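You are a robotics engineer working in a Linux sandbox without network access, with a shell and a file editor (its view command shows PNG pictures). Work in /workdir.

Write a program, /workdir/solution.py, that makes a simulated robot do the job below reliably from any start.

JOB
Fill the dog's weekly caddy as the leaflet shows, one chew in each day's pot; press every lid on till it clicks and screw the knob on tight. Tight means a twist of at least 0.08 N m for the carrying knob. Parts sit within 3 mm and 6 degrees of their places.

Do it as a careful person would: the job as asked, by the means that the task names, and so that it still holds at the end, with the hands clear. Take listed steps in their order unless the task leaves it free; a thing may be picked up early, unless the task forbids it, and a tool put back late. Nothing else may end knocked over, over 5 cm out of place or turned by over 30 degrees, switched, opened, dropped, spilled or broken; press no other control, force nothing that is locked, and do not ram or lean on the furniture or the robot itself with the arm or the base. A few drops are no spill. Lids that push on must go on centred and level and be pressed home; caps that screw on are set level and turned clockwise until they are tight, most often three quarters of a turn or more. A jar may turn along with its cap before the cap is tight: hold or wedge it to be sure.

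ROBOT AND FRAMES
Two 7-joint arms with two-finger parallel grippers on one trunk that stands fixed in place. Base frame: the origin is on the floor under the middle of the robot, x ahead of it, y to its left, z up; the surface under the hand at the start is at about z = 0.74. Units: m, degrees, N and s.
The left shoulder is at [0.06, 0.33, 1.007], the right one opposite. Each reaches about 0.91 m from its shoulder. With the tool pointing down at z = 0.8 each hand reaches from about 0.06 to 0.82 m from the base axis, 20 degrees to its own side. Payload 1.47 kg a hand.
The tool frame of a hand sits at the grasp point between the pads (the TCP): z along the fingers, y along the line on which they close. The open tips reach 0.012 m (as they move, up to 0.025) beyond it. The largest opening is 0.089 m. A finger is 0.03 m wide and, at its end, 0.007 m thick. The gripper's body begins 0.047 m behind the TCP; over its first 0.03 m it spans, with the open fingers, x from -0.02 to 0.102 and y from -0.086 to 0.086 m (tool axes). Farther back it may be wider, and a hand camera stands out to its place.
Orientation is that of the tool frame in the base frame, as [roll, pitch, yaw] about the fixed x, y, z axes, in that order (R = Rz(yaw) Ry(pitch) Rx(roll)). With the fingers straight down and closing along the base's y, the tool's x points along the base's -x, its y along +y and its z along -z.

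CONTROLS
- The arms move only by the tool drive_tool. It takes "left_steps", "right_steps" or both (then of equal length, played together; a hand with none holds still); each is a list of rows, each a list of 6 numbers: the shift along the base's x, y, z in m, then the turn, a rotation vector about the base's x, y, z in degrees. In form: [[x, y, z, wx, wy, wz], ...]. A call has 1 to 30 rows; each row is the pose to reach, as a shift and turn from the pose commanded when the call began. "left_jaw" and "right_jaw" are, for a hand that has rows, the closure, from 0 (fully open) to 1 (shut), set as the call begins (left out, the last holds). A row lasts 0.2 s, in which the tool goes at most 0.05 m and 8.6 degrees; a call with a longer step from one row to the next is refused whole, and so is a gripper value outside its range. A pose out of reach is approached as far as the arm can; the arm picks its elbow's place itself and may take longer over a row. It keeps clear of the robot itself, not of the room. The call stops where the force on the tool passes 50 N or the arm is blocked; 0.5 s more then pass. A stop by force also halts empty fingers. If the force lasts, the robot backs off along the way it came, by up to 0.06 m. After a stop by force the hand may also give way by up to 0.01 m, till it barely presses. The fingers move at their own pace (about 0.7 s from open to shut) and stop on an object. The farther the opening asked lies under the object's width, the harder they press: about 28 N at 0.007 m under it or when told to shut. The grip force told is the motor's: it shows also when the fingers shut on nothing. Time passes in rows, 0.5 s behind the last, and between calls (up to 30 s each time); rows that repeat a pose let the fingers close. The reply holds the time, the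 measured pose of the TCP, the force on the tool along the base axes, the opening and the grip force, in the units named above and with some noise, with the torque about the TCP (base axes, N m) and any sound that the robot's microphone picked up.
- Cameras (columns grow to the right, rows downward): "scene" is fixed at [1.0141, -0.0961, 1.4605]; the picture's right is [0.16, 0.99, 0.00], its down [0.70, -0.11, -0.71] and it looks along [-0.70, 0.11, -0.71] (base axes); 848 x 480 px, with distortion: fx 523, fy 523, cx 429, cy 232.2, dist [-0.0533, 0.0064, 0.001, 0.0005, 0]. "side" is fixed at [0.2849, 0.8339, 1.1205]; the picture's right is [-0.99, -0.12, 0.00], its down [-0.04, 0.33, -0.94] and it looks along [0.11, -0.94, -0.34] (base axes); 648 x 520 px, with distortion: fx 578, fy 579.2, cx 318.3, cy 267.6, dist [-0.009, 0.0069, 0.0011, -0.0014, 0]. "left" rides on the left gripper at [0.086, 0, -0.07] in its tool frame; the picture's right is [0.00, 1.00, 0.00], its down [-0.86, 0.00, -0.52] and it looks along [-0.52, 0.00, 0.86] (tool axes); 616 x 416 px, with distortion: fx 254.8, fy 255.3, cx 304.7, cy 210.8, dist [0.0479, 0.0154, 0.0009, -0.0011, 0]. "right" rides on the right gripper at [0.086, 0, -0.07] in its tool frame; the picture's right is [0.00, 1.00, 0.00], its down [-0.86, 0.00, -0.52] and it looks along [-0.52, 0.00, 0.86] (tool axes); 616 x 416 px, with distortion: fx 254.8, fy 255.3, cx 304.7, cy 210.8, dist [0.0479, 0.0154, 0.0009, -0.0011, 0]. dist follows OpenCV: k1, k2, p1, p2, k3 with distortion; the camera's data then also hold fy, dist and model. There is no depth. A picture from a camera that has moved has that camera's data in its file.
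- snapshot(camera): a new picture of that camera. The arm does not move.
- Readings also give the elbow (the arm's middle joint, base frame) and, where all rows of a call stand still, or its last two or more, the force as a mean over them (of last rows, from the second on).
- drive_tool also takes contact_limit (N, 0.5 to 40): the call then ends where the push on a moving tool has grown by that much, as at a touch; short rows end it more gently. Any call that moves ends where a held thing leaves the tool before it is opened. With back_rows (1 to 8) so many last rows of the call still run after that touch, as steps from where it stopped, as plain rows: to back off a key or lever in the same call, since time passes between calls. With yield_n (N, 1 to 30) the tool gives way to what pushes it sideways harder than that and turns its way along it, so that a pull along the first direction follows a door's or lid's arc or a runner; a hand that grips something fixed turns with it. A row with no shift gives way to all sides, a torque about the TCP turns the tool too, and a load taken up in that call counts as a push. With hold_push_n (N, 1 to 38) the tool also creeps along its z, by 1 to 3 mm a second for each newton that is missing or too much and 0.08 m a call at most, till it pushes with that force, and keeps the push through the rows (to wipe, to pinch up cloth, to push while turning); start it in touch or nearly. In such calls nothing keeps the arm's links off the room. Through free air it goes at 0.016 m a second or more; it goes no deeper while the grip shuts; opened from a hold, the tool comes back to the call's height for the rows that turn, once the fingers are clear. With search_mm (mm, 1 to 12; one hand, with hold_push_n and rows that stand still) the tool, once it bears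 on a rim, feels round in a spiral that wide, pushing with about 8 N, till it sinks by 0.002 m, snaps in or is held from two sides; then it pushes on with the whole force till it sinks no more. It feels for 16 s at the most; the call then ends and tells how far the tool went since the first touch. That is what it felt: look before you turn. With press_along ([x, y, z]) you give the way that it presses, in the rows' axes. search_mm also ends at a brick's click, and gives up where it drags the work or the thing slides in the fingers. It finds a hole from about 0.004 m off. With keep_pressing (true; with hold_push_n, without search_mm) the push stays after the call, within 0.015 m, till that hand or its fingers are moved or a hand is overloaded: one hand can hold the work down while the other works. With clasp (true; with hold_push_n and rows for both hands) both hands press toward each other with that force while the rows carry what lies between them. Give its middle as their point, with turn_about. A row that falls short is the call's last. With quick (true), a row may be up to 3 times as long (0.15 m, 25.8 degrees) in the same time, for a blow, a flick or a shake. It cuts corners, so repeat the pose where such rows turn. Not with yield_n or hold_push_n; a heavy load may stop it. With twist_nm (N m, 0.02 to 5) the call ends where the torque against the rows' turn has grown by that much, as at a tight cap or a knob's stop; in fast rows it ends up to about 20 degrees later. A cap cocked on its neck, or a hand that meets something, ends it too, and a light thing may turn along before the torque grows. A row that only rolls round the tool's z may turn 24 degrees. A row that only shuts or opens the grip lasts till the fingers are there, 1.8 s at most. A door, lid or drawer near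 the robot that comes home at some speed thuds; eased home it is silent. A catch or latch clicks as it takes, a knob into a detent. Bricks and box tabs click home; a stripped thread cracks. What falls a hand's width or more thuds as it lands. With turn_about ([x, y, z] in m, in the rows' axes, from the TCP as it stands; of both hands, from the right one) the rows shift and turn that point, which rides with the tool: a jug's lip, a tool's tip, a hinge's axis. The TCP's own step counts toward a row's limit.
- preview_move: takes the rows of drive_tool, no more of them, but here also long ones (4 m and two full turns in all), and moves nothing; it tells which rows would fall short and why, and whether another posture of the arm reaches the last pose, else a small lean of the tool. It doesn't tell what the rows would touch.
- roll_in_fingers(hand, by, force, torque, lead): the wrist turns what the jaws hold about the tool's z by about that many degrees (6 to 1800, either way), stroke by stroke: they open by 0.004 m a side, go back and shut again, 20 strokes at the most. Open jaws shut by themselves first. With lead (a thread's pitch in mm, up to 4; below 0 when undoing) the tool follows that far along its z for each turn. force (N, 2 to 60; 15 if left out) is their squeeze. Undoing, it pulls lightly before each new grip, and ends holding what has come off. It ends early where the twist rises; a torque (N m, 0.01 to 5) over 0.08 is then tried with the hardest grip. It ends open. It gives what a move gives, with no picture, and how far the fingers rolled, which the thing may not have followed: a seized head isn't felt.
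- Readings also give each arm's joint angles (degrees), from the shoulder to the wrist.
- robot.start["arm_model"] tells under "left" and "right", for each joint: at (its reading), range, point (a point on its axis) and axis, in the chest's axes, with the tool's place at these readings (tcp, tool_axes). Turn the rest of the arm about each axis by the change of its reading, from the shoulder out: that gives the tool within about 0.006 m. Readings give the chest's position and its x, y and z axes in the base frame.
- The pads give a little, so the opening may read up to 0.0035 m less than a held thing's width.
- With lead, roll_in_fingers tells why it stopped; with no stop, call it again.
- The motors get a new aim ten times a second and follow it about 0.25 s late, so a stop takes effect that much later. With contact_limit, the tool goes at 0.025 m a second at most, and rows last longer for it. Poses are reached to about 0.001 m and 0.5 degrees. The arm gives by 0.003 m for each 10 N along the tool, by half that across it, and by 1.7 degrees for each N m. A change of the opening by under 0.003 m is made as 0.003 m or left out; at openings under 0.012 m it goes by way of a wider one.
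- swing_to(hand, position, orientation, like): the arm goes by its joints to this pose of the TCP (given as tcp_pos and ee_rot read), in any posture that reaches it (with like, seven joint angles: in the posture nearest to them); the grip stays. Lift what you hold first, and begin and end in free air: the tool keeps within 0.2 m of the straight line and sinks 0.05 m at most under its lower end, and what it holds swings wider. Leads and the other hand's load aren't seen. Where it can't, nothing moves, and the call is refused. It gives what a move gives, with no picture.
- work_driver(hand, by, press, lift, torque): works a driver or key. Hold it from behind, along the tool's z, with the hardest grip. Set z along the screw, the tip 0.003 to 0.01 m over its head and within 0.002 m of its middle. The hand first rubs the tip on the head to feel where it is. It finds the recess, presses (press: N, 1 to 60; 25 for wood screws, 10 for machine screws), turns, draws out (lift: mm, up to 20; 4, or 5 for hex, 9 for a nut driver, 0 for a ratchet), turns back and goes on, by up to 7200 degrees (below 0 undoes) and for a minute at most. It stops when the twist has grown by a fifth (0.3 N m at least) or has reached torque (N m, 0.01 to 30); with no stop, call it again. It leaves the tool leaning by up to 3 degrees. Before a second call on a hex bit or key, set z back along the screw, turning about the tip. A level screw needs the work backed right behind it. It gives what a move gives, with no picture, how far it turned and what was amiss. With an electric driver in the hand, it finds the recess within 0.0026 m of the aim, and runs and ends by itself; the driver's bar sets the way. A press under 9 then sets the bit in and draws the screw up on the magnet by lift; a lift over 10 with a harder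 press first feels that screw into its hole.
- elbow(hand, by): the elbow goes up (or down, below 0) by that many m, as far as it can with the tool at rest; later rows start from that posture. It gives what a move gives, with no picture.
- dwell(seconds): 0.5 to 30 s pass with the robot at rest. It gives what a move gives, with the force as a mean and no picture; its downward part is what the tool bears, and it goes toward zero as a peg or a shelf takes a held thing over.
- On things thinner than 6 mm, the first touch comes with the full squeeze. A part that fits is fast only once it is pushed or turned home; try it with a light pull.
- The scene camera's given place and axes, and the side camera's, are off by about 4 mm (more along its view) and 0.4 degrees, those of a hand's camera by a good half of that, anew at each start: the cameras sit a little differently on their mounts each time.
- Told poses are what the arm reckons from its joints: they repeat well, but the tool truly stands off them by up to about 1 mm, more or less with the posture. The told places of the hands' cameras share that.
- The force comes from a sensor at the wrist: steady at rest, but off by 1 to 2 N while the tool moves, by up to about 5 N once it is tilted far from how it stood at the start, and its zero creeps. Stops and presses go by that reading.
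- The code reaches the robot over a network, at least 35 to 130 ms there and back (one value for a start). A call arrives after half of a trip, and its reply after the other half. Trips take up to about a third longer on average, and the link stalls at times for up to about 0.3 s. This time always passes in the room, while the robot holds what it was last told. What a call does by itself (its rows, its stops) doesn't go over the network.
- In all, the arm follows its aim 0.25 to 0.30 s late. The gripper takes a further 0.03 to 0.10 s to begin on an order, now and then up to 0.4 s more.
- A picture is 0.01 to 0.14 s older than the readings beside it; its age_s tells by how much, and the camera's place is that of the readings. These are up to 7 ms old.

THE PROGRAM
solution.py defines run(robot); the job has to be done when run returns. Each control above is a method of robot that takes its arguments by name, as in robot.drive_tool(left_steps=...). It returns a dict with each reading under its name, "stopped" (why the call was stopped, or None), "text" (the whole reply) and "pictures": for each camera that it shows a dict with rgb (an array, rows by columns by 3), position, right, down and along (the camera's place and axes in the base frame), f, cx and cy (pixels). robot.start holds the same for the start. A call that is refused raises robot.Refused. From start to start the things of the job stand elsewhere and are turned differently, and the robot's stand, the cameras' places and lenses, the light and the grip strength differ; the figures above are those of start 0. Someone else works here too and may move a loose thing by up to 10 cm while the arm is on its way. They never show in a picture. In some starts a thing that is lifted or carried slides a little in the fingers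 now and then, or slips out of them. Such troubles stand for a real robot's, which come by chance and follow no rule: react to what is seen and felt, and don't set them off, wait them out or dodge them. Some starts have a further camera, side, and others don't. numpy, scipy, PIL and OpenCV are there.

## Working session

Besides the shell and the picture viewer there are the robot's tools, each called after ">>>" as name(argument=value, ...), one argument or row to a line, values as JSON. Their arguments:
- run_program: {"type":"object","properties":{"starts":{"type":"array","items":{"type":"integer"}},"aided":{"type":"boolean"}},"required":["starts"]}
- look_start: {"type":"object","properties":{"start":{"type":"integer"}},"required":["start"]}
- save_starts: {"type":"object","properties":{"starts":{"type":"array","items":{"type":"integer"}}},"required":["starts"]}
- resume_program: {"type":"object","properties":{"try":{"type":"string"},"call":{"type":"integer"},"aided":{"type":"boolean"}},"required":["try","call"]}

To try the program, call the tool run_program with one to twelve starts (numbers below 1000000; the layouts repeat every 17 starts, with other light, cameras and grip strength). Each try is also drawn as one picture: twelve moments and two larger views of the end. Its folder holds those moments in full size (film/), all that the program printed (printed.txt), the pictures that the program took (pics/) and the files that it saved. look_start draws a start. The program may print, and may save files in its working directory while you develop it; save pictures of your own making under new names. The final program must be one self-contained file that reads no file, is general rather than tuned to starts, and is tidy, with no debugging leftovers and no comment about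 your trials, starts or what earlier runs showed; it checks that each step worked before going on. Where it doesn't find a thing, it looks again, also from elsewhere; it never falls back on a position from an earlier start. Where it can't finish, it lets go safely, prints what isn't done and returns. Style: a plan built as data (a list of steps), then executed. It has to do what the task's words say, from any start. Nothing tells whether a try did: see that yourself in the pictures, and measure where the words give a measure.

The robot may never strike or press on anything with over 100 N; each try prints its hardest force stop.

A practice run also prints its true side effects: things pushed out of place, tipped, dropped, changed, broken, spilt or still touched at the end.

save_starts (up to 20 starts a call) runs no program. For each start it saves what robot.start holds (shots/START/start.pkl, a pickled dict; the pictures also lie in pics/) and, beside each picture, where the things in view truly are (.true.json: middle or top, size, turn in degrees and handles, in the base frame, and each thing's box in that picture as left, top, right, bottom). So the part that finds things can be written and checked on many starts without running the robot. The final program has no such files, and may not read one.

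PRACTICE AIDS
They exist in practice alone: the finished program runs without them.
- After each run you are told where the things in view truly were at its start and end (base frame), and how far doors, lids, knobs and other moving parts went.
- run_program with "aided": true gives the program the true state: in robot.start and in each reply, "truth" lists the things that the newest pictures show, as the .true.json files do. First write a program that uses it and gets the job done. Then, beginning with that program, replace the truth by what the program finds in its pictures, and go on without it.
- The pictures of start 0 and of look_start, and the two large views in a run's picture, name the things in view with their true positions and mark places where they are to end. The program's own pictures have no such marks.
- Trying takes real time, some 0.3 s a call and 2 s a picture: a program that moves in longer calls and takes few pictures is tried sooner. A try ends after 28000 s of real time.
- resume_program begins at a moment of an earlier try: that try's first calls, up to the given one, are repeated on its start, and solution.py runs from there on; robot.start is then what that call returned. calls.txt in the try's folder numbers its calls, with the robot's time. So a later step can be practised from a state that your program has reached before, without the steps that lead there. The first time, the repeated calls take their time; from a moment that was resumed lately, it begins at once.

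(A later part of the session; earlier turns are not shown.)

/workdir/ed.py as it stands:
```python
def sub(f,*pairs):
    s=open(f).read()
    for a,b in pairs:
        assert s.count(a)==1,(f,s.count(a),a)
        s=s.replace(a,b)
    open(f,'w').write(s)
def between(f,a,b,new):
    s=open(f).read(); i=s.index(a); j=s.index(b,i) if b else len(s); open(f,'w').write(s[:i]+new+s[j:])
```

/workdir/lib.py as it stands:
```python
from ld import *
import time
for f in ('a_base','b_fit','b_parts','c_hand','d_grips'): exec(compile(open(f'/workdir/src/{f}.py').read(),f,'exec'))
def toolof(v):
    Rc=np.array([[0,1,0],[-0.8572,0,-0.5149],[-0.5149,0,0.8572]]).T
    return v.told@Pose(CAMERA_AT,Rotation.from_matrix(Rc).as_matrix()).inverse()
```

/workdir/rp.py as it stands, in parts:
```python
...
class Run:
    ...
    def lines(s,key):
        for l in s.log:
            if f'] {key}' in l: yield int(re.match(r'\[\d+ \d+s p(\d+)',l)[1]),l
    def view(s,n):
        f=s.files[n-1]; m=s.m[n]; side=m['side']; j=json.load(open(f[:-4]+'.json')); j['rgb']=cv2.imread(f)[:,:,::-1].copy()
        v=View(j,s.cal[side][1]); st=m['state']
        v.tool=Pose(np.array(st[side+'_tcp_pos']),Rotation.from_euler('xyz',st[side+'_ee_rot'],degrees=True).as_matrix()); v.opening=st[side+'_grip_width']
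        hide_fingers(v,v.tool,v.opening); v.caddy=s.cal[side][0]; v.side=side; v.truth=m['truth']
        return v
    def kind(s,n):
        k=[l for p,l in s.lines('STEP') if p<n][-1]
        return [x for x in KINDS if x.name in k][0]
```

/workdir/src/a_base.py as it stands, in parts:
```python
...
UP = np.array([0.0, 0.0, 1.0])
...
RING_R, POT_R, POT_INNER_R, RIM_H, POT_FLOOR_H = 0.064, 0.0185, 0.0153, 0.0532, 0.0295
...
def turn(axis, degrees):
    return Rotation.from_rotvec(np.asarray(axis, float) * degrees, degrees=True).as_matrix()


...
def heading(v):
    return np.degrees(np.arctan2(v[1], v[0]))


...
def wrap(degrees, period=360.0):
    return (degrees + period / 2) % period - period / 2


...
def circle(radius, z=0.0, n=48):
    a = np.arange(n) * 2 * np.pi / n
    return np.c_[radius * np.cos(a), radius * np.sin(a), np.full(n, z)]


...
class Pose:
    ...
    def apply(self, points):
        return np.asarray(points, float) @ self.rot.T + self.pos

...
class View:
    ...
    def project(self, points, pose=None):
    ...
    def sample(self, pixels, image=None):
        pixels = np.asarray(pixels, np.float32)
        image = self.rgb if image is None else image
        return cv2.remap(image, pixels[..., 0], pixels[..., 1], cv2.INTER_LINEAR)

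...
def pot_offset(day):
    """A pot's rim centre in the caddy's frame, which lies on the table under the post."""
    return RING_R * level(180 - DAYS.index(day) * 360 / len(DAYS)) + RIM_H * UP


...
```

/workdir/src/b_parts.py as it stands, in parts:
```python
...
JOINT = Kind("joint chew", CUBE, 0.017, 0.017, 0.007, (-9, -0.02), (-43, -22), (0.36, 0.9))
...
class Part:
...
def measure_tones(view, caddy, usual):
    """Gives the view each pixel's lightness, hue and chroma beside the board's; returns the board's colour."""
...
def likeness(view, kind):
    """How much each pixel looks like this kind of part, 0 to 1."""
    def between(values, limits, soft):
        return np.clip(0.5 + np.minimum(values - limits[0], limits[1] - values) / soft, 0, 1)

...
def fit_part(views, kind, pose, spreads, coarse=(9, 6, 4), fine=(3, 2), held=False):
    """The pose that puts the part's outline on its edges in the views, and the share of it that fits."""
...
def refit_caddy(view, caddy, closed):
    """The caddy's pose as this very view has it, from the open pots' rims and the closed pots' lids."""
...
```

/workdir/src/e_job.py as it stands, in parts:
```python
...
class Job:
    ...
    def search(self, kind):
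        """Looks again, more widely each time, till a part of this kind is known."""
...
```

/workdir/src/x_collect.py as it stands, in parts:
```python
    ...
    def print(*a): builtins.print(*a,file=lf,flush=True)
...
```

```bash
cd /workdir; grep -h "DROP" runs/011_*/log.txt | awk '{print $5,$11,$12,$13,"dyaw",$15,"tilt",$17,$18}' | sort | paste - - - | cut -c1-200; for s in 0 3 5 8 10 4; do grep -h "SETUP\|DRAG\|ENTER" runs/011_start$s/log.txt | cut -d']' -f2- | tr -d ',' | sed 's/\.0\b//g' | cut -c1-230; done
```

```text
0.0005 [0.0, 0.0, -1.0] dyaw 0 tilt 0 0	0.0005 [0.0, 0.0, -1.0] dyaw 0 tilt 0 0	0.0005 [0.0, 0.0, -1.0] dyaw 0 tilt 1 0
0.0005 [0.0, 0.0, -1.0] dyaw 0 tilt 1 0	0.0005 [0.0, 0.0, -1.0] dyaw 0 tilt 1 0	0.0005 [0.0, 0.0, -1.0] dyaw 0 tilt 1 0
0.003 [-1.0, 0.0, -5.0] dyaw 0 tilt 1 0	0.003 [0.0, 0.0, -3.0] dyaw 0 tilt 0 0	0.003 [0.0, 0.0, -3.0] dyaw 0 tilt 0 0
0.003 [0.0, 0.0, -4.0] dyaw 0 tilt 0 0	0.003 [0.0, 0.0, -4.0] dyaw 0 tilt 0 0	0.003 [0.0, 1.0, -3.0] dyaw 1 tilt 1 0
0.006 [-1.0, 0.0, -7.0] dyaw 0 tilt 0 0	0.006 [-1.0, 0.0, -7.0] dyaw 166 tilt 92 90	0.006 [0.0, -1.0, -6.0] dyaw 0 tilt 1 0
0.006 [0.0, 0.0, -6.0] dyaw 0 tilt 0 0	0.006 [0.0, 0.0, -6.0] dyaw 0 tilt 1 0	0.006 [0.0, 0.0, -6.0] dyaw 4 tilt 0 0
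0.006 [0.0, 0.0, -7.0] dyaw -2 tilt 1 0	0.006 [0.0, 0.0, -7.0] dyaw 0 tilt 0 0	0.006 [0.0, 0.0, -7.0] dyaw 0 tilt 0 0
0.006 [0.0, 0.0, -7.0] dyaw 0 tilt 0 0	0.006 [0.0, 0.0, -7.0] dyaw 1 tilt 1 0	0.006 [0.0, 1.0, -6.0] dyaw -1 tilt 1 0
0.009 [-1.0, 0.0, -11.0] dyaw -174 tilt 91 90	0.009 [0.0, 0.0, -10.0] dyaw 0 tilt 0 0	0.009 [0.0, 0.0, -10.0] dyaw 0 tilt 0 0
0.009 [0.0, 0.0, -10.0] dyaw 0 tilt 1 0	0.009 [0.0, 0.0, -10.0] dyaw 1 tilt 0 0	0.009 [0.0, 0.0, -10.0] dyaw 1 tilt 1 0
0.009 [0.0, 0.0, -9.0] dyaw -1 tilt 1 0	0.009 [0.0, 0.0, -9.0] dyaw 1 tilt 1 0	0.009 [0.0, 0.0, -9.0] dyaw 1 tilt 1 0
0.009 [0.0, 0.0, -9.0] dyaw 3 tilt 0 0	0.009 [0.0, 1.0, -11.0] dyaw -1 tilt 1 0	0.009 [0.0, 1.0, -9.0] dyaw 2 tilt 1 0
0.013 [-1.0, -1.0, -13.0] dyaw -1 tilt 1 0	0.013 [-16.0, -1.0, -13.0] dyaw -5 tilt 0 90	0.013 [0.0, 0.0, -12.0] dyaw -1 tilt 2 0
0.013 [0.0, 0.0, -13.0] dyaw -1 tilt 1 0	0.013 [0.0, 0.0, -13.0] dyaw -4 tilt 1 0	0.013 [0.0, 0.0, -13.0] dyaw 0 tilt 0 0
0.013 [0.0, 0.0, -13.0] dyaw 89 tilt 90 90	0.013 [0.0, 0.0, -14.0] dyaw 0 tilt 0 0	0.013 [0.0, 0.0, -14.0] dyaw 0 tilt 0 0
0.013 [0.0, 0.0, -14.0] dyaw 0 tilt 1 0	0.013 [0.0, 0.0, -14.0] dyaw 1 tilt 0 0	0.013 [0.0, 1.0, -13.0] dyaw -3 tilt 1 0
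 SETUP right 45 0 -70.87 [431 29.9 793.2]
 DRAG y 0.002 by [-2.8 -1 -0] 0 off [2 -0.9 -0] -91 moved [-3 -1 0] dyaw 0 tilt 0 0 touch [2.2 0.1 -6.7] [-0.1 0.2 0.2] [2.4 0.4 -6.8] [-0.8 -0.3 3.8] [0.8 -0.7 -6.7] [0.9 0.6 3]
 DRAG x 0.002 by [-1 2.8 -0] 0 off [-1 -1.9 -0] -91 moved [0 3 0] dyaw 0 tilt 0 0 touch [0.5 -1.4 -6.3] [-0.2 0.5 0] [0.6 -1.3 -6.4] [-1.2 -0.1 3.7] [0.1 0.4 -6.6] [0.4 -0.4 3.3]
 DRAG turn 0.002 by [0 0 0] 20 off [-1 1.1 -0] -91 moved [1 0 0] dyaw 20 tilt 0 0 touch [-0.7 1.4 -6.4] [-0.2 0.4 0.2] [-0.4 1.6 -6.5] [-0.9 1 3.6] [0.9 1.1 -6.4] [-0.5 0.6 3.5]
 DRAG y 0.005 by [-2.8 -1 -0] 0 off [-0 1.1 -0] -71 moved [-3 0 0] dyaw 0 tilt 0 0 touch [0.8 0.6 -6.4] [0 0.2 0.5] [1.8 1.4 -6.6] [-2.3 -1 9.8] [1.2 1.2 -6.5] [2 1.5 7.6]
 DRAG x 0.005 by [1 -2.8 0] 0 off [-3 1.1 -0] -71 moved [1 -3 0] dyaw 0 tilt 0 0 touch [-1.3 1.3 -6.5] [-0.2 0.3 0.4] [-1.6 2 -6.4] [-2.1 -0.9 9.4] [-1.2 1.8 -6.4] [-2 2.4 8.7]
 DRAG turn 0.005 by [0 0 0] 20 off [-2 -1.9 -0] -71 moved [0 -1 0] dyaw 19 tilt 0 0 touch [-0.6 -0.8 -6.5] [0.1 0.1 0.3] [-0.1 -0.4 -6.5] [-2 0 9.6] [1 -0.3 -6.4] [0.3 -0.2 8.4]
 DRAG y 0.002 by [2.8 1 0] 0 off [-2 -2.9 -0] -52 moved [3 1 0] dyaw -1 tilt 0 0 touch [-2.1 -1.6 -6.4] [-0.1 0.4 0.2] [-1.5 -1.2 -6.3] [-0.9 -0.1 3.7] [0.4 -0.2 -6.6] [-1.2 0.2 3.8]
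 DRAG turn -0.002 by [0 0 0] -20 off [1 -1.9 -0] -53 moved [-2 -1 0] dyaw -19 tilt 0 0 touch [1.2 -0.3 -6.3] [-0.2 0.3 0.3] [1.1 -0.2 -6.4] [-0.4 1.4 3.3] [1.3 -0.3 -6.4] [-0.1 0.4 3.5]
 ENTER 0.0165 [0.7 0.9 -6.5] [-0.3 0.7 0.1] stopped in row 8 (right hand): the force on the tool changed by as much as was asked; the commanded pose now lies on the row's line as far along as the tool got
 ENTER 0.012 [-0.3 0.3 -8.4] [0.3 1.1 0.1] stopped in row 9 (right hand): the force on the tool changed by as much as was asked; the commanded pose now lies on the row's line as far along as the tool got
 SETUP right 45 0 -85.54 [432.6 -119.5 793.2]
 DRAG y 0.002 by [3 0.2 0] 0 off [-0.6 1.5 -0] 36 moved [3 1 0] dyaw 0 tilt 90 90 touch [-0.7 0.4 -5.9] [0.2 -0.3 0.5] [-0.7 0.5 -6] [-1.5 -0.7 5.8] [1.4 0.9 -6] [-3.1 -0.4 6.3]
 DRAG x 0.002 by [0.2 -3 0] 0 off [2.4 2.5 -0] 36 moved [0 -3 0] dyaw 0 tilt 90 90 touch [1.7 2 -6] [0 0.1 0.3] [1.9 2 -6] [-1.4 -0.6 5.7] [2.4 -0 -5.8] [-0.4 1 5.5]
 DRAG turn 0.002 by [0 0 0] 20 off [2.4 -0.5 -0] 36 moved [0 1 0] dyaw 0 tilt 90 90 touch [2 -0.1 -5.8] [0.2 0.1 0.6] [2.1 -0.1 -5.9] [-1.3 -0.5 5.9] [1.7 0 -6.2] [0.1 0.3 5.1]
 DRAG y 0.005 by [-3 -0.2 -0] 0 off [2.4 0.5 -0] 36 moved [-3 -1 0] dyaw -1 tilt 90 90 touch [2.5 0.7 -5.9] [0.2 -0.1 0.6] [2.9 1 -6] [-3.5 -1 14.4] [3 1.1 -6] [2.3 1.2 11.1]
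 DRAG x 0.005 by [-0.2 3 -0] 0 off [-0.6 -0.5 -0] 35 moved [0 3 0] dyaw 0 tilt 90 90 touch [0.4 -0.4 -5.9] [-0.4 0 0.8] [0.9 -0.1 -6] [-1.9 -0.1 13.3] [1.4 0.4 -5.9] [-2.4 -3.1 13.7]
 DRAG turn 0.005 by [0 0 0] 20 off [-0.6 2.5 -0] 35 moved [0 0 0] dyaw 0 tilt 90 90 touch [0.4 1.3 -6.1] [-0.1 0 0.5] [0.5 1.3 -6.2] [-3.2 0.3 13.9] [2 1.2 -6.3] [-1.6 -0.3 13.3]
 DRAG y 0.002 by [3 0.2 0] 0 off [-0.6 2.5 -0] 35 moved [2 0 0] dyaw 0 tilt 90 90 touch [-0.7 1.5 -6] [0 0.1 0.1] [-0.8 1.5 -6.1] [-1.5 -0.3 5.6] [1.1 1.8 -6] [-1.9 0 6.1]
 DRAG turn -0.002 by [0 0 0] -20 off [1.4 2.5 -0] 35 moved [0 -1 0] dyaw 0 tilt 90 90 touch [1.4 1.9 -6] [0 0.3 0.3] [1.3 1.8 -6] [-1.6 -0.1 5.4] [2.1 1.6 -5.9] [0.5 0.1 4.3]
 ENTER 0.0164 [0.1 0.6 -5.5] [-0.7 0.1 0.2] stopped in row 7 (right hand): the force on the tool changed by as much as was asked; the commanded pose now lies on the row's line as far along as the tool got
 ENTER 0.0116 [-0.1 0.1 -9] [-0.9 -1 0.4] stopped in row 10 (right hand): the force on the tool changed by as much as was asked; the commanded pose now lies on the row's line as far along as the tool got
 SETUP right 45 0.006 -85.47 [431.5 -119.6 793.2]
 DRAG y 0.002 by [3 0.2 0] 0 off [-0.5 -1.4 -0] -92 moved [3 0 0] dyaw 0 tilt 0 0 touch [0 -1.3 -6.3] [-0.5 0.1 0.1] [-0.1 -1.1 -6.4] [0.1 -0.6 4.7] [1.9 -0.1 -6.5] [-2.2 -0.8 6.1]
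 DRAG x 0.002 by [-0.2 3 -0] 0 off [2.5 -1.4 -0] -92 moved [0 2 0] dyaw 0 tilt 0 0 touch [1.7 -1.7 -6] [-0.5 0.2 0.1] [1.7 -1.5 -6.1] [-0.5 0.8 4.9] [2.3 0.4 -6.2] [-0.4 -1.1 4.7]
 DRAG turn 0.002 by [0 0 0] 20 off [2.5 0.6 -0] -92 moved [-1 0 0] dyaw 21 tilt 0 0 touch [1.9 -0.2 -6.2] [-0.7 0 0.9] [1.9 0 -6.3] [-2.1 -0.4 6] [1.9 1 -6.2] [-2.1 0.4 6.4]
 DRAG y 0.005 by [-3 -0.2 -0] 0 off [1.5 0.6 -0] -71 moved [-3 0 0] dyaw 0 tilt 0 0 touch [2.3 0.9 -6] [-0.7 0 0.1] [2.2 1 -6.3] [-3.1 0 13.5] [2.3 0.9 -6.4] [2.2 1.2 11.4]
 DRAG x 0.005 by [0.2 -3 0] 0 off [-1.5 0.6 -0] -71 moved [-1 -2 0] dyaw 0 tilt 0 0 touch [-0.4 0.7 -6.2] [-0.5 0.6 -0.1] [-0 0.8 -6.5] [-2.6 0.3 13.3] [0 0.7 -6.4] [-3 2.9 13.5]
 DRAG turn 0.005 by [0 0 0] 20 off [-2.5 -1.4 -0] -71 moved [0 -1 0] dyaw 18 tilt 0 0 touch [-0.6 -0.2 -6.2] [-0.4 0 0.6] [-0.2 -0.1 -6.4] [-2.4 -0.2 12.8] [0.4 0.5 -6.5] [-2.5 0.8 13.3]
 DRAG y 0.002 by [3 0.2 0] 0 off [-2.5 -2.4 -0] -53 moved [3 1 0] dyaw 0 tilt 0 0 touch [-1.5 -1.4 -6.1] [-0.6 0.1 0.6] [-1.3 -1.2 -6.1] [-1.8 0 5.6] [0.6 -0.7 -6.3] [-2.2 -0.3 5.5]
 DRAG turn -0.002 by [0 0 0] -20 off [0.5 -1.4 -0] -53 moved [0 -1 0] dyaw -20 tilt 0 0 touch [0.8 -0.4 -6.2] [-0.7 0.4 0.2] [0.9 -0.3 -6.3] [-2 1.3 5.2] [1.7 -1 -6.2] [-0.6 0.1 3.7]
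 ENTER 0.0168 [0.5 0.3 -6.1] [-2 0.1 0.6] stopped in row 7 (right hand): the force on the tool changed by as much as was asked; the commanded pose now lies on the row's line as far along as the tool got
 ENTER 0.012 [-0.5 0.2 -9.1] [-1.5 0 0.5] stopped in row 8 (right hand): the force on the tool changed by as much as was asked; the commanded pose now lies on the row's line as far along as the tool got
 SETUP right 45 0.006 -88.49 [480.4 -120.3 793.2]
 DRAG y 0.002 by [-3 -0.1 -0] 0 off [1.6 1.3 -0] 144 moved [-3 0 0] dyaw 1 tilt 0 0 touch [2.7 0.5 -5.5] [0.4 1 -0.2] [2.3 0.9 -5.6] [1.3 0.9 3.8] [0.7 1.1 -5.6] [1.6 1.1 3.7]
 DRAG x 0.002 by [0.1 -3 0] 0 off [-1.4 1.3 -0] 145 moved [0 -2 0] dyaw 0 tilt 0 0 touch [0.5 1 -5.5] [0.5 0.8 -0.2] [-0.1 1.1 -5.4] [-0.9 0.7 4.7] [-0.3 -0.9 -5.8] [0.5 2.6 3.8]
 DRAG turn 0.002 by [0 0 0] 20 off [-1.4 -0.7 -0] 145 moved [1 0 0] dyaw 20 tilt 0 0 touch [-0.5 -0.3 -5.6] [0.3 0.7 -0.2] [-0.5 -0.1 -5.5] [-0.9 0.3 4.8] [0 0.3 -5.7] [-0.7 1 4]
 DRAG y 0.005 by [3 0.1 0] 0 off [-0.4 -0.7 -0] 165 moved [4 0 0] dyaw 0 tilt 0 0 touch [-0.3 -0.1 -5.5] [0.5 0.9 -0.2] [-0.3 -0 -5.7] [-1.9 0.9 12] [1.6 0.4 -5.8] [-3.6 0.1 12]
 DRAG x 0.005 by [-0.1 3 -0] 0 off [3.6 -0.7 -0] 165 moved [-1 2 0] dyaw 0 tilt 0 0 touch [2.6 -1.7 -5.6] [0.3 1.1 -0.4] [2.7 -1.4 -5.8] [-1.9 0.7 11.6] [3.8 -0.5 -5.9] [-1.6 -2.1 11.8]
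 DRAG turn 0.005 by [0 0 0] 20 off [2.6 1.3 -0] 165 moved [0 -1 0] dyaw 20 tilt 0 0 touch [1.6 1.4 -5.8] [0.5 0.8 0] [1.8 1.6 -6] [-2 0.6 11.6] [3.4 1.3 -5.5] [-0.1 1.9 11]
 DRAG y 0.002 by [-3 -0.1 -0] 0 off [2.6 0.3 -0] -175 moved [-3 0 0] dyaw 0 tilt 0 0 touch [2.8 0.3 -5.4] [0.3 1.1 -0.3] [2.9 0.5 -5.5] [-1.1 0.4 4.8] [1.5 0.3 -5.7] [1.4 1.3 3.8]
 DRAG turn -0.002 by [0 0 0] -20 off [-0.4 0.3 -0] -175 moved [1 -1 0] dyaw -20 tilt 0 0 touch [0.4 0.1 -5.5] [0.3 0.9 0.1] [0.7 0.4 -5.6] [-0.8 0.9 4.4] [1.4 -0 -5.7] [1.4 1.6 3.2]
 ENTER 0.0168 [0.8 0.7 -0.6] [0.9 1.4 -1.8] stopped in row 5 (right hand): the force on the tool changed by as much as was asked; the commanded pose now lies on the row's line as far along as the tool got
 ENTER 0.012 [0.5 0.8 -8.4] [0.6 1.7 -0.2] stopped in row 9 (right hand): the force on the tool changed by as much as was asked; the commanded pose now lies on the row's line as far along as the tool got
 SETUP right 35 0 -74.02 [531.2 79.4 793.2]
 DRAG y 0.002 by [-2.9 -0.8 -0] 0 off [-0.2 1.6 -0] 80 moved [-3 -1 0] dyaw 0 tilt 0 0 touch [0.9 1.1 -6.5] [0.4 0.2 1.1] [1.2 1.4 -6.6] [-0.2 -0.2 3.8] [-0.6 0.4 -6.5] [1.1 0.4 3.1]
 DRAG x 0.002 by [0.8 -2.9 0] 0 off [-3.2 0.6 -0] 80 moved [1 -2 0] dyaw 0 tilt 0 0 touch [-1.4 1.2 -6.3] [0.2 0 1] [-1.3 1.4 -6.4] [-0.6 -0.9 3.5] [-1 -0 -6.6] [0.2 0.8 3.5]
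 DRAG turn 0.002 by [0 0 0] 20 off [-2.2 -1.4 -0] 80 moved [1 1 0] dyaw 20 tilt 0 0 touch [-0.1 -0 -6.3] [0.1 0 0.9] [-0 0.3 -6.4] [-0.4 -0.3 3.6] [-0.6 0.2 -6.4] [0.7 0.1 3.8]
 DRAG y 0.005 by [2.9 0.8 0] 0 off [-1.2 -0.4 -0] 100 moved [3 0 0] dyaw 0 tilt 0 0 touch [-1.5 -0.2 -6.5] [0.2 -0.1 0.8] [-1 0.3 -6.6] [-0.6 -0.9 7.6] [1.1 1.7 -6.3] [-1.9 -0.8 8]
 DRAG x 0.005 by [-0.8 2.9 -0] 0 off [1.8 -0.4 -0] 100 moved [-2 3 0] dyaw 0 tilt 0 0 touch [1.6 -0.8 -6.5] [0.4 -0.2 0.7] [2.4 -0.2 -6.6] [-1 -1.4 8.1] [2.8 1.5 -6.6] [0.8 -2.2 7.8]
 DRAG turn 0.005 by [0 0 0] 20 off [-0.2 2.6 -0] 100 moved [1 0 0] dyaw 20 tilt 0 0 touch [0.3 1.8 -6.4] [0.2 0.2 0.6] [0.8 2.3 -6.5] [-0.6 -1.1 7.6] [1.9 2 -6.5] [-0.2 -1.2 7.7]
 DRAG y 0.002 by [-2.9 -0.8 -0] 0 off [0.8 2.6 -0] 120 moved [-3 -2 0] dyaw 0 tilt 0 0 touch [1.8 2 -6.2] [0.8 0.4 0.6] [2 2.2 -6.2] [0 -0.3 3.5] [0.2 1.2 -6.5] [1.3 0.6 3.1]
 DRAG turn -0.002 by [0 0 0] -20 off [-2.2 0.6 -0] 120 moved [1 2 0] dyaw -20 tilt 0 0 touch [0.3 0.7 -6.4] [0 -0.1 0.8] [0.5 1.1 -6.4] [-0.4 -0.6 3.5] [0.1 1.3 -6.4] [0.5 1 3.8]
 ENTER 0.0165 [0.2 0.6 -6.5] [1.6 2.2 0.7] stopped in row 7 (right hand): the force on the tool changed by as much as was asked; the commanded pose now lies on the row's line as far along as the tool got
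 ENTER 0.0112 [-0.2 0.5 -9.4] [0.5 0.1 0.5] stopped in row 9 (right hand): the force on the tool changed by as much as was asked; the commanded pose now lies on the row's line as far along as the tool got
 SETUP right 35 0.006 -77.53 [531.4 31.2 793.2]
 DRAG y 0.002 by [2.9 0.6 0] 0 off [-3.4 -3.2 -0] -9 moved [3 0 0] dyaw 0 tilt 0 0 touch [-2 -1.2 -5.8] [-0.3 0.2 0.5] [-1.9 -1.1 -5.8] [-1 -0.6 3.9] [0.4 0.1 -5.8] [-1 -0.2 3.9]
 DRAG x 0.002 by [-0.6 2.9 -0] 0 off [-0.4 -3.2 -0] -9 moved [0 1 0] dyaw 0 tilt 0 0 touch [-0.2 -1.9 -5.8] [-0.3 0.2 0.8] [-0.3 -2.4 -5.7] [-1.2 -0.4 3.6] [0.5 -0.5 -5.7] [-0.8 -0.9 3.5]
 DRAG turn 0.002 by [0 0 0] 20 off [-0.4 -2.2 -0] -9 moved [1 0 0] dyaw 20 tilt 0 0 touch [-0.1 -0.5 -5.7] [0.1 0.1 0.9] [-0.1 -0.8 -5.8] [0.2 0.7 3.6] [1 -1.2 -5.9] [-0.5 0.3 3.5]
 DRAG y 0.005 by [-2.9 -0.6 -0] 0 off [0.6 -2.2 -0] 11 moved [-3 -1 0] dyaw 0 tilt 0 0 touch [1.6 -1.2 -5.7] [0.1 0.1 0.6] [2.2 -0.6 -5.7] [-1.7 -1.6 8.6] [1 -0.9 -5.8] [1.7 0.5 6.7]
 DRAG x 0.005 by [-0.6 2.9 -0] 0 off [-2.4 -3.2 -0] 11 moved [-2 3 0] dyaw 0 tilt 0 0 touch [-0 -2 -5.9] [-0.3 -0.1 0.7] [0 -2.2 -6] [-1.9 -1 8.3] [0.2 -0.8 -5.9] [-0.8 -2.5 8.8]
 DRAG turn 0.005 by [0 0 0] 20 off [-4.4 -0.2 -0] 11 moved [0 -1 0] dyaw 20 tilt 0 0 touch [-1.3 -0 -5.9] [-0.1 0.3 1] [-0.9 0.6 -6.1] [-0.3 0.4 8] [-0.7 0.7 -5.8] [-0.6 0.8 7.7]
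 DRAG y 0.002 by [2.9 0.6 0] 0 off [-4.4 -1.2 -0] 31 moved [2 1 0] dyaw 0 tilt 0 0 touch [-3 -0.7 -5.8] [0.1 0.3 0.7] [-2.5 -0.1 -5.8] [-0.5 -0.8 3.6] [-0.9 0.8 -5.8] [-1.1 -0.6 4.4]
 DRAG turn -0.002 by [0 0 0] -20 off [-2.4 -0.2 -0] 31 moved [1 1 0] dyaw -20 tilt 0 0 touch [-0.5 0.7 -5.8] [-0.1 0.4 0.5] [-0.5 0.3 -5.8] [-0.3 1 3.1] [-0.4 0.5 -5.9] [-0.6 0.8 3.3]
 ENTER 0.0168 [0.1 0.3 -6.1] [-0.2 0.1 0.4] stopped in row 7 (right hand): the force on the tool changed by as much as was asked; the commanded pose now lies on the row's line as far along as the tool got
 ENTER 0.012 [-0.1 -0.1 -8.9] [-1.2 -0.5 -0.2] stopped in row 9 (right hand): the force on the tool changed by as much as was asked; the commanded pose now lies on the row's line as far along as the tool got
```

```bash
cd /workdir
cat > t9.py <<'E'
from rp import *
import sys
ims=[]
for s in (1,3,4,5,6,8,10,13,15,19):
    r=Run(f'010_start{s}')
    for n,l in r.lines('RESULT'):
        m=re.search(r'RESULT ([A-E]) (\w+) lean',l)
        if not m: continue
        v=r.view(n); c=v.project(v.caddy.apply(pot_offset(m[2])))
        im=cv2.getRectSubPix(v.rgb,(64,64),tuple(map(float,c)))
        ims.append(cv2.resize(np.clip(im,0,255).astype(np.uint8),None,fx=2.5,fy=2.5,interpolation=cv2.INTER_CUBIC))
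rows=[np.hstack(ims[i:i+7]) for i in range(0,49,7) if len(ims[i:i+7])==7]
cv2.imwrite('v/a.png',np.vstack(rows)[:,:,::-1])
E
python3 t9.py
```

```text
(no output)
```

View /workdir/v/a.png

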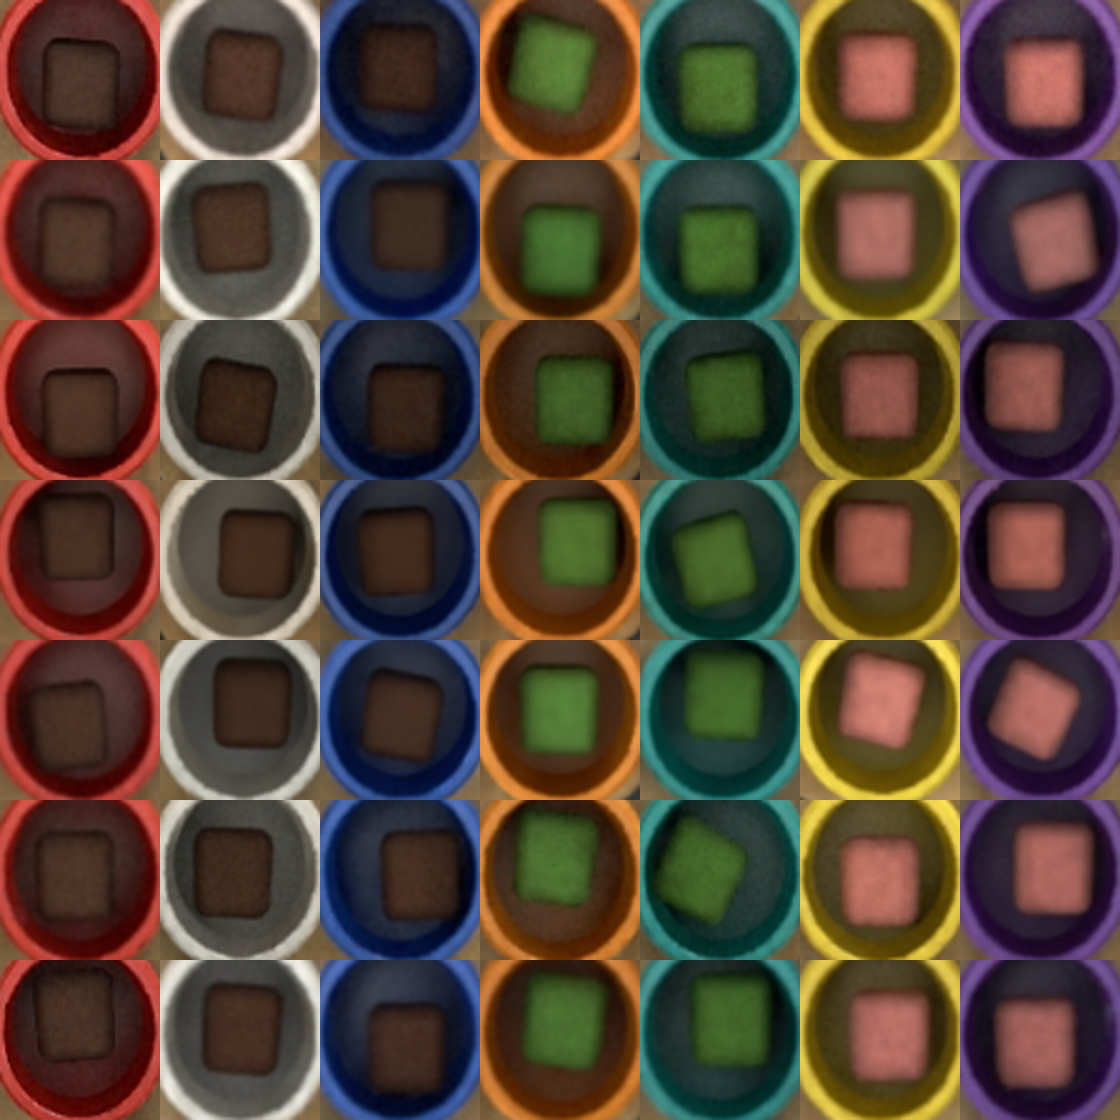

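```bash
cd /workdir && cat >> src/b_parts.py <<'E'


def chew_seat(day):
    """A chew's place on its pot's floor, in the caddy's frame."""
    return Pose(pot_offset(day) + (POT_FLOOR_H + JOINT.height / 2 - RIM_H) * UP)


def locate_in_pot(view, caddy, day, kind):
    """A chew's pose in its pot, seen from above, and how plainly it shows there (0 to 1)."""
    cell, reach, seat = 0.0004, 17, caddy @ chew_seat(day)
    grid = np.moveaxis(np.mgrid[-45:46, -45:46], 0, -1) * cell
    radius = np.linalg.norm(grid, axis=-1)
    top = seat.apply(np.dstack([grid, np.full(radius.shape, kind.height / 2 - 0.002)]))
    colours = np.log(cv2.GaussianBlur(view.sample(view.project(top)), (0, 0), 1.0) + 8)
    change = colours - np.median(colours[radius < 0.0025], 0)
    shade = change.mean(-1, keepdims=True)
    unlike = np.linalg.norm(change - 0.8 * shade, axis=-1)
    inside = radius < POT_INNER_R - 0.0008
    match = np.clip(1.3 - unlike / np.percentile(unlike[inside], 60), 0, 1) * inside
    best = (-1.0, None)
    for yaw in range(-45, 45, 3):
        side = abs(grid @ turn(UP, yaw)[:2, :2]).max(-1) - kind.width / 2
        inner, outer = (side > -0.003) & (side < -0.0005), (side > 0.0005) & (side < 0.0025)
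        score = cv2.filter2D(match, -1, inner / inner.sum() - outer / outer.sum(), borderType=cv2.BORDER_CONSTANT)
        score[radius > reach * cell] = -1
        i, j = np.unravel_index(score.argmax(), score.shape)
        if score[i, j] > best[0]:
            best = score[i, j], seat @ Pose(np.r_[grid[i, j], 0], turn(UP, yaw))
    pose, share = fit_part([view], kind, best[1], [1, 1, 0, 0, 0, 4], (), (2, 2))
    return pose, best[0], share, best[1]
E
cat > t9.py <<'E'
from rp import *
import sys
E=[]
for s in (1,3,4,5,6,8,10,13,15,19):
    r=Run(f'010_start{s}'); out=[]
    for n,l in r.lines('RESULT'):
        m=re.search(r'RESULT ([A-E]) (\w+) lean',l)
        if not m: continue
        v=r.view(n); k=r.kind(n); day=m[2]
        t0=time.time()
        caddy,fit=refit_caddy(v,v.caddy,[])
        pose,sc,share,coarse=locate_in_pot(v,caddy,day,k)
        t=min((t for t in v.truth if 'chew' in t['name'] and 'caddy' not in t['name']),key=lambda t:np.linalg.norm(np.array(t['centre'])-pose.pos))
        e=(pose.pos-t['centre'])[:2]*1000; ey=wrap(heading(pose.rot[:,0])-t['yaw'],90); cy=wrap(heading(coarse.rot[:,0])-t['yaw'],90)
        ce=(coarse.pos-pose.pos)[:2]*1000
        measure_tones(v,caddy,np.array([75.,80,80])); 
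        px=v.project(pose.apply(circle(0.003,0.008,8)))
        li,re_,bl=[float(np.median(v.sample(px[None],x))) for x in v.tones]
        out.append(f"{day} {e[0]:.1f},{e[1]:.1f} y{ey:.0f}/{cy:.0f}{'T' if t['tilt']>45 else ''} s{sc:.2f} f{share:.2f} L{li:.1f} h{np.degrees(np.arctan2(bl,re_)):.0f} c{np.hypot(re_,bl):.2f}")
        if t['tilt']<45 and abs(e).max()<20: E.append([*e,ey,cy,*ce])
    print(s,' | '.join(out))
E=np.array(E); print(E.mean(0).round(2),E.std(0).round(2),abs(E).max(0).round(2),time.time()-t0)
E
python3 t9.py
```

```text
1 Mon -2.5,2.1 y13/7 s0.43 f0.66 L-0.4 h-31 c0.49 | Thu -0.6,0.4 y-0/1 s0.66 f1.00 L-0.4 h-32 c0.50 | Sat -0.3,0.8 y-2/-1 s0.74 f0.81 L-0.5 h-35 c0.54 | Tue -0.2,0.0 y0/-0 s0.73 f0.66 L0.4 h-110 c0.85 | Fri 0.1,1.2 y-44/-40T s0.84 f0.81 L0.2 h-110 c0.94 | Wed 0.0,0.9 y1/-2 s0.80 f0.87 L0.4 h-12 c0.58 | Sun 0.2,0.9 y1/3 s0.82 f1.00 L0.3 h-9 c0.58
3 Mon 3.4,-0.2 y-9/-8 s0.46 f0.55 L-0.3 h-33 c0.52 | Thu 1.1,1.6 y0/-1 s0.69 f1.00 L-0.5 h-37 c0.55 | Sat 0.7,0.1 y-0/-2 s0.74 f0.75 L-0.5 h-33 c0.56 | Tue 1.1,-1.0 y5/0 s0.81 f0.74 L0.4 h-109 c0.87 | Fri 0.9,0.2 y-1/2T s0.83 f0.87 L0.4 h-110 c0.96 | Wed 0.8,-0.6 y1/-3 s0.79 f0.69 L0.3 h-13 c0.61 | Sun 0.9,-0.6 y-0/-2 s0.80 f0.97 L0.3 h-9 c0.58
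4 Mon 2.4,0.7 y-2/-5 s0.44 f0.66 L-0.4 h-34 c0.53 | Thu -0.1,0.6 y43/41T s0.72 f1.00 L-0.7 h-39 c0.65 | Sat 1.2,0.7 y-0/-1 s0.83 f0.80 L-0.6 h-35 c0.58 | Tue 0.4,0.5 y-2/-3 s0.79 f0.90 L0.3 h-109 c0.90 | Fri 0.5,0.6 y-3/2 s0.80 f0.79 L0.2 h-110 c0.92 | Wed 0.5,0.4 y-1/-3 s0.78 f0.94 L0.3 h-12 c0.62 | Sun 0.6,0.6 y0/-0 s0.76 f1.00 L0.2 h-11 c0.60
5 Mon 2.6,-2.3 y7/2 s0.51 f0.41 L-0.4 h-33 c0.54 | Thu 0.9,0.3 y-0/-0 s0.73 f0.83 L-0.4 h-36 c0.55 | Sat 0.3,-0.3 y-1/-0 s0.76 f0.97 L-0.4 h-35 c0.54 | Tue 0.4,0.2 y3/-3 s0.74 f0.77 L0.5 h-109 c0.86 | Fri 0.5,0.1 y-1/-2 s0.80 f0.75 L0.3 h-111 c0.89 | Wed 1.2,-0.2 y2/-1 s0.75 f0.94 L0.4 h-13 c0.60 | Sun 0.7,-0.2 y-0/-2 s0.75 f1.00 L0.3 h-9 c0.59
6 Mon 2.2,-1.0 y7/3T s0.61 f0.61 L-0.5 h-34 c0.55 | Thu 0.1,-1.4 y-0/-2 s0.69 f1.00 L-0.5 h-35 c0.55 | Sat -0.7,-1.4 y1/2 s0.77 f0.96 L-0.5 h-33 c0.53 | Tue 0.8,-1.3 y0/-2 s0.75 f0.65 L0.4 h-110 c0.85 | Fri 0.4,-1.0 y-42/44T s0.76 f0.90 L0.2 h-110 c0.94 | Wed -0.6,-1.7 y-2/0 s0.74 f0.93 L0.4 h-13 c0.59 | Sun -0.2,-1.3 y0/-2 s0.74 f1.00 L0.3 h-9 c0.59
8 Mon 0.9,1.7 y-0/-3 s0.53 f0.62 L-0.3 h-32 c0.51 | Thu -0.7,0.5 y1/-1 s0.70 f1.00 L-0.4 h-37 c0.53 | Sat -1.4,-0.2 y2/1T s0.78 f1.00 L-0.4 h-36 c0.55 | Tue -0.9,-0.3 y-4/0 s0.73 f0.61 L0.5 h-110 c0.85 | Fri 0.1,0.8 y3/0T s0.81 f0.68 L0.4 h-111 c0.92 | Wed -0.3,0.1 y-1/2 s0.76 f0.84 L0.4 h-12 c0.59 | Sun -1.2,-0.0 y0/-2 s0.75 f1.00 L0.3 h-10 c0.59
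10 Mon 2.3,-0.8 y1/-1 s0.52 f0.55 L-0.4 h-31 c0.52 | Thu -0.8,0.6 y-1/0 s0.68 f1.00 L-0.6 h-34 c0.59 | Sat -1.1,0.0 y-2/2 s0.81 f0.77 L-0.6 h-31 c0.55 | Tue -0.3,-0.1 y-2/-2 s0.73 f0.62 L0.3 h-109 c0.88 | Fri -0.4,0.1 y-0/3 s0.73 f0.88 L0.2 h-109 c0.95 | Wed -1.6,0.1 y1/3 s0.79 f0.84 L0.2 h-13 c0.60 | Sun -0.8,0.2 y1/3 s0.80 f0.97 L0.2 h-10 c0.59
13 Mon -0.6,1.2 y-0/3T s0.56 f0.68 L-0.6 h-34 c0.59 | Thu 0.3,-0.4 y-0/1 s0.69 f1.00 L-0.3 h-34 c0.49 | Sat -0.5,-0.4 y0/1 s0.77 f0.97 L-0.4 h-31 c0.49 | Tue -0.2,-0.5 y-2/-0 s0.72 f0.82 L0.4 h-110 c0.84 | Fri -0.0,0.6 y3/2 s0.76 f0.75 L0.4 h-112 c0.86 | Wed -1.5,0.5 y-1/-2 s0.75 f0.97 L0.3 h-13 c0.59 | Sun -1.6,0.7 y-0/-2 s0.74 f0.97 L0.2 h-9 c0.59
15 Mon 1.9,-1.5 y6/-0 s0.53 f0.46 L-0.4 h-35 c0.55 | Thu -1.1,-0.1 y-1/-3 s0.69 f0.97 L-0.6 h-36 c0.60 | Sat -1.1,-0.5 y-1/-0 s0.74 f0.90 L-0.4 h-36 c0.55 | Tue -0.7,0.1 y1/3 s0.76 f0.81 L0.4 h-109 c0.89 | Fri -0.3,-0.2 y0/1 s0.76 f0.83 L0.3 h-111 c0.94 | Wed -1.3,-0.5 y0/3 s0.79 f0.94 L0.3 h-13 c0.61 | Sun -1.4,-0.2 y1/1 s0.79 f1.00 L0.2 h-9 c0.59
19 Mon 121.0,-12.4 y31/26 s0.59 f0.57 L-0.3 h-7 c0.73 | Thu -0.4,0.4 y-1/2 s0.70 f1.00 L-0.4 h-36 c0.53 | Sat -1.2,1.4 y-1/0 s0.78 f0.93 L-0.5 h-34 c0.54 | Tue -0.9,0.8 y-1/1 s0.74 f0.81 L0.4 h-109 c0.86 | Fri -0.6,0.4 y1/-1 s0.79 f0.67 L0.3 h-110 c0.90 | Wed -0.7,0.4 y1/-2 s0.77 f0.66 L0.4 h-13 c0.59 | Sun -1.3,-0.0 y-0/-0 s0.78 f1.00 L0.4 h-9 c0.59
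[-0.02  0.02  0.15 -0.34  0.01  0.18] [1.12 0.81 2.75 2.34 0.29 0.36] [ 3.38  2.29 13.26  8.05  0.84  1.31] 0.0884242057800293
```

```bash
cd /workdir && cat > t10.py <<'E'
from rp import *
ims=[]
for s in (1,3,4,5,6,8,10,13,15,19):
    r=Run(f'010_start{s}')
    for n,l in r.lines('RESULT'):
        m=re.search(r'RESULT ([A-E]) (Mon) lean',l)
        if not m: continue
        v=r.view(n); caddy,fit=refit_caddy(v,v.caddy,[]); measure_tones(v,caddy,np.array([75.,80,80]))
        grid=np.moveaxis(np.mgrid[-45:46,-45:46],0,-1)*0.0004
        top=(caddy@chew_seat('Mon')).apply(np.dstack([grid,np.full(grid.shape[:2],0.0065)])); px=v.project(top)
        a=np.clip(v.sample(px)*2,0,255); b=np.repeat(v.sample(px,likeness(v,JOINT))[...,None],3,2)*255
        c=np.repeat(np.clip(v.sample(px,v.tones[2])[...,None]*250+160,0,255),3,2)
        d=np.repeat(np.clip(v.sample(px,v.tones[0])[...,None]*120+220,0,255),3,2)
        ims.append(cv2.resize(np.vstack([a,b,c,d]).astype(np.uint8),None,fx=1.5,fy=1.5))
cv2.imwrite('v/a.png',np.hstack(ims)[:,:,::-1])
E
python3 t10.py
```

```text
(no output)
```

View /workdir/v/a.png

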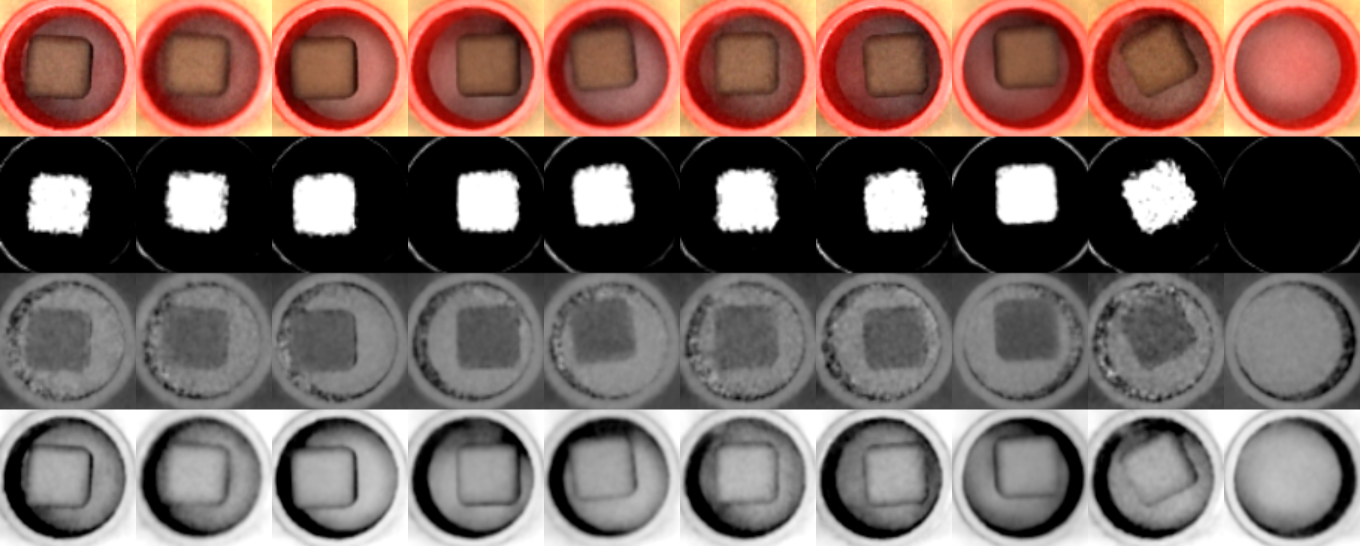

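```bash
cd /workdir && python3 - <<'E'
from ed import *
between('src/b_parts.py','def locate_in_pot',None,'''def locate_in_pot(view, caddy, day, kind):
    """A chew's pose in its pot, seen from above, and how much of its top shows there (0 to 1)."""
    seat = caddy @ chew_seat(day)
    grid = np.moveaxis(np.mgrid[-36:37, -36:37], 0, -1) * 0.0004
    top = seat.apply(np.dstack([grid, np.full(grid.shape[:2], kind.height / 2 - 0.003)]))
    inside = np.linalg.norm(grid, axis=-1) < POT_INNER_R - 0.001
    match, spots = view.sample(view.project(top), likeness(view, kind))[inside], grid[inside]

    def square(values):
        x, y, yaw, half = values
        beyond = abs((1000 * spots - [x, y]) @ turn(UP, yaw)[:2, :2]) - (half - 2.5)
        return 1 / (1 + np.exp((np.linalg.norm(np.maximum(beyond, 0), axis=1) - 2.5) / 0.35))

    middle, half = 1000 * match @ spots / max(match.sum(), 1), 500 * kind.width
    fit = min((least_squares(lambda v: np.r_[square(v) - match, 2 * (v[3] - half)], [*middle, yaw, half],
                             loss="soft_l1", f_scale=0.3, x_scale=[1, 1, 8, 1], max_nfev=25)
               for yaw in (-30, 0, 30)), key=lambda result: result.cost).x
    shape = square(fit)
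    pose = seat @ Pose(np.r_[fit[:2] / 1000, 0], turn(UP, wrap(fit[2], 90)))
    return pose, (shape @ match) / max(shape.sum(), 1)
''')
sub('t9.py',("        pose,sc,share,coarse=locate_in_pot(v,caddy,day,k)\n","        measure_tones(v,caddy,np.array([75.,80,80])); pose,sc=locate_in_pot(v,caddy,day,k); coarse,share=fit_part([v],k,pose,[1,1,0,0,0,4],(),(2,2))\n"),
(" L{li:.1f} h{np.degrees(np.arctan2(bl,re_)):.0f} c{np.hypot(re_,bl):.2f}",""),(" f{share:.2f}",""))
E
python3 t9.py
```

```text
1 Mon -0.4,1.7 y-1/-1 s0.92 | Thu -0.7,0.2 y-0/-1 s0.93 | Sat -0.3,0.5 y-2/-2 s0.88 | Tue -0.1,0.4 y-0/-1 s0.94 | Fri 0.2,0.9 y-43/-43T s0.94 | Wed 0.0,1.1 y0/1 s0.93 | Sun 0.2,0.9 y1/1 s0.94
3 Mon 1.8,0.5 y3/7 s0.91 | Thu 1.2,1.6 y0/0 s0.92 | Sat 0.3,0.2 y1/0 s0.92 | Tue 0.8,-0.8 y1/2 s0.94 | Fri 0.8,0.1 y1/-1T s0.94 | Wed 1.2,-0.3 y1/2 s0.93 | Sun 1.0,-0.6 y-0/-0 s0.94
4 Mon 0.5,0.9 y-1/-2 s0.92 | Thu -0.2,0.4 y43/43T s0.88 | Sat 1.0,0.6 y1/-1 s0.90 | Tue 0.1,0.7 y-0/-1 s0.94 | Fri 0.2,0.9 y0/-3 s0.94 | Wed 0.5,1.1 y-0/-1 s0.93 | Sun 0.4,0.8 y1/0 s0.94
5 Mon 0.9,0.4 y0/-1 s0.93 | Thu 0.8,-0.0 y-1/-0 s0.93 | Sat 0.5,-0.5 y-1/-1 s0.93 | Tue 0.3,0.3 y-1/3 s0.94 | Fri 0.4,0.5 y-1/-1 s0.94 | Wed 1.0,0.1 y0/2 s0.93 | Sun 0.5,-0.1 y0/-0 s0.94
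6 Mon 1.2,-0.8 y1/-1T s0.92 | Thu 0.4,-1.4 y-0/-0 s0.94 | Sat -0.5,-1.3 y1/1 s0.92 | Tue 0.3,-0.9 y0/0 s0.94 | Fri 0.3,-1.1 y43/-42T s0.94 | Wed -0.6,-1.3 y-0/-2 s0.93 | Sun -0.3,-1.3 y-0/0 s0.94
8 Mon -0.7,0.3 y3/1 s0.92 | Thu -0.7,0.7 y-0/1 s0.92 | Sat -1.0,0.1 y1/1T s0.91 | Tue -0.7,-0.1 y-0/-3 s0.94 | Fri -0.5,0.6 y-0/3T s0.94 | Wed -0.1,-0.1 y-0/-1 s0.93 | Sun -1.1,-0.1 y0/0 s0.94
10 Mon 0.7,-1.0 y3/1 s0.91 | Thu -0.8,0.4 y-1/-1 s0.93 | Sat -1.4,0.1 y-2/-2 s0.90 | Tue -0.7,0.2 y0/-2 s0.94 | Fri -0.8,0.2 y-0/-1 s0.94 | Wed -1.6,0.5 y0/1 s0.93 | Sun -0.9,0.2 y1/1 s0.94
13 Mon -0.8,0.7 y-0/-4T s0.93 | Thu 0.2,-0.4 y0/-0 s0.92 | Sat -0.2,-0.3 y0/0 s0.91 | Tue 0.2,-0.2 y-1/-5 s0.94 | Fri -0.3,0.2 y0/3 s0.94 | Wed -1.3,0.7 y-2/-1 s0.93 | Sun -1.5,0.7 y-0/-0 s0.94
15 Mon -0.5,-0.3 y0/-1 s0.91 | Thu -1.1,-0.3 y-0/-1 s0.93 | Sat -1.0,-0.5 y-0/-1 s0.88 | Tue -0.7,0.2 y0/1 s0.94 | Fri -0.3,-0.6 y1/0 s0.94 | Wed -1.2,-0.1 y-0/-0 s0.93 | Sun -1.5,-0.1 y1/1 s0.94
19 Mon 122.3,-12.9 y-1/1 s0.00 | Thu -0.4,0.3 y-0/-1 s0.93 | Sat -1.1,1.1 y1/-1 s0.92 | Tue -1.2,1.3 y-0/-1 s0.94 | Fri -0.9,0.6 y0/1 s0.94 | Wed -1.0,0.8 y-0/1 s0.93 | Sun -1.3,0.0 y1/-0 s0.94
[-0.21  0.15  0.08 -0.14  0.04 -0.09] [0.8  0.69 0.9  1.67 0.21 0.24] [1.8  1.65 2.77 7.13 0.55 0.67] 0.10330772399902344
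```

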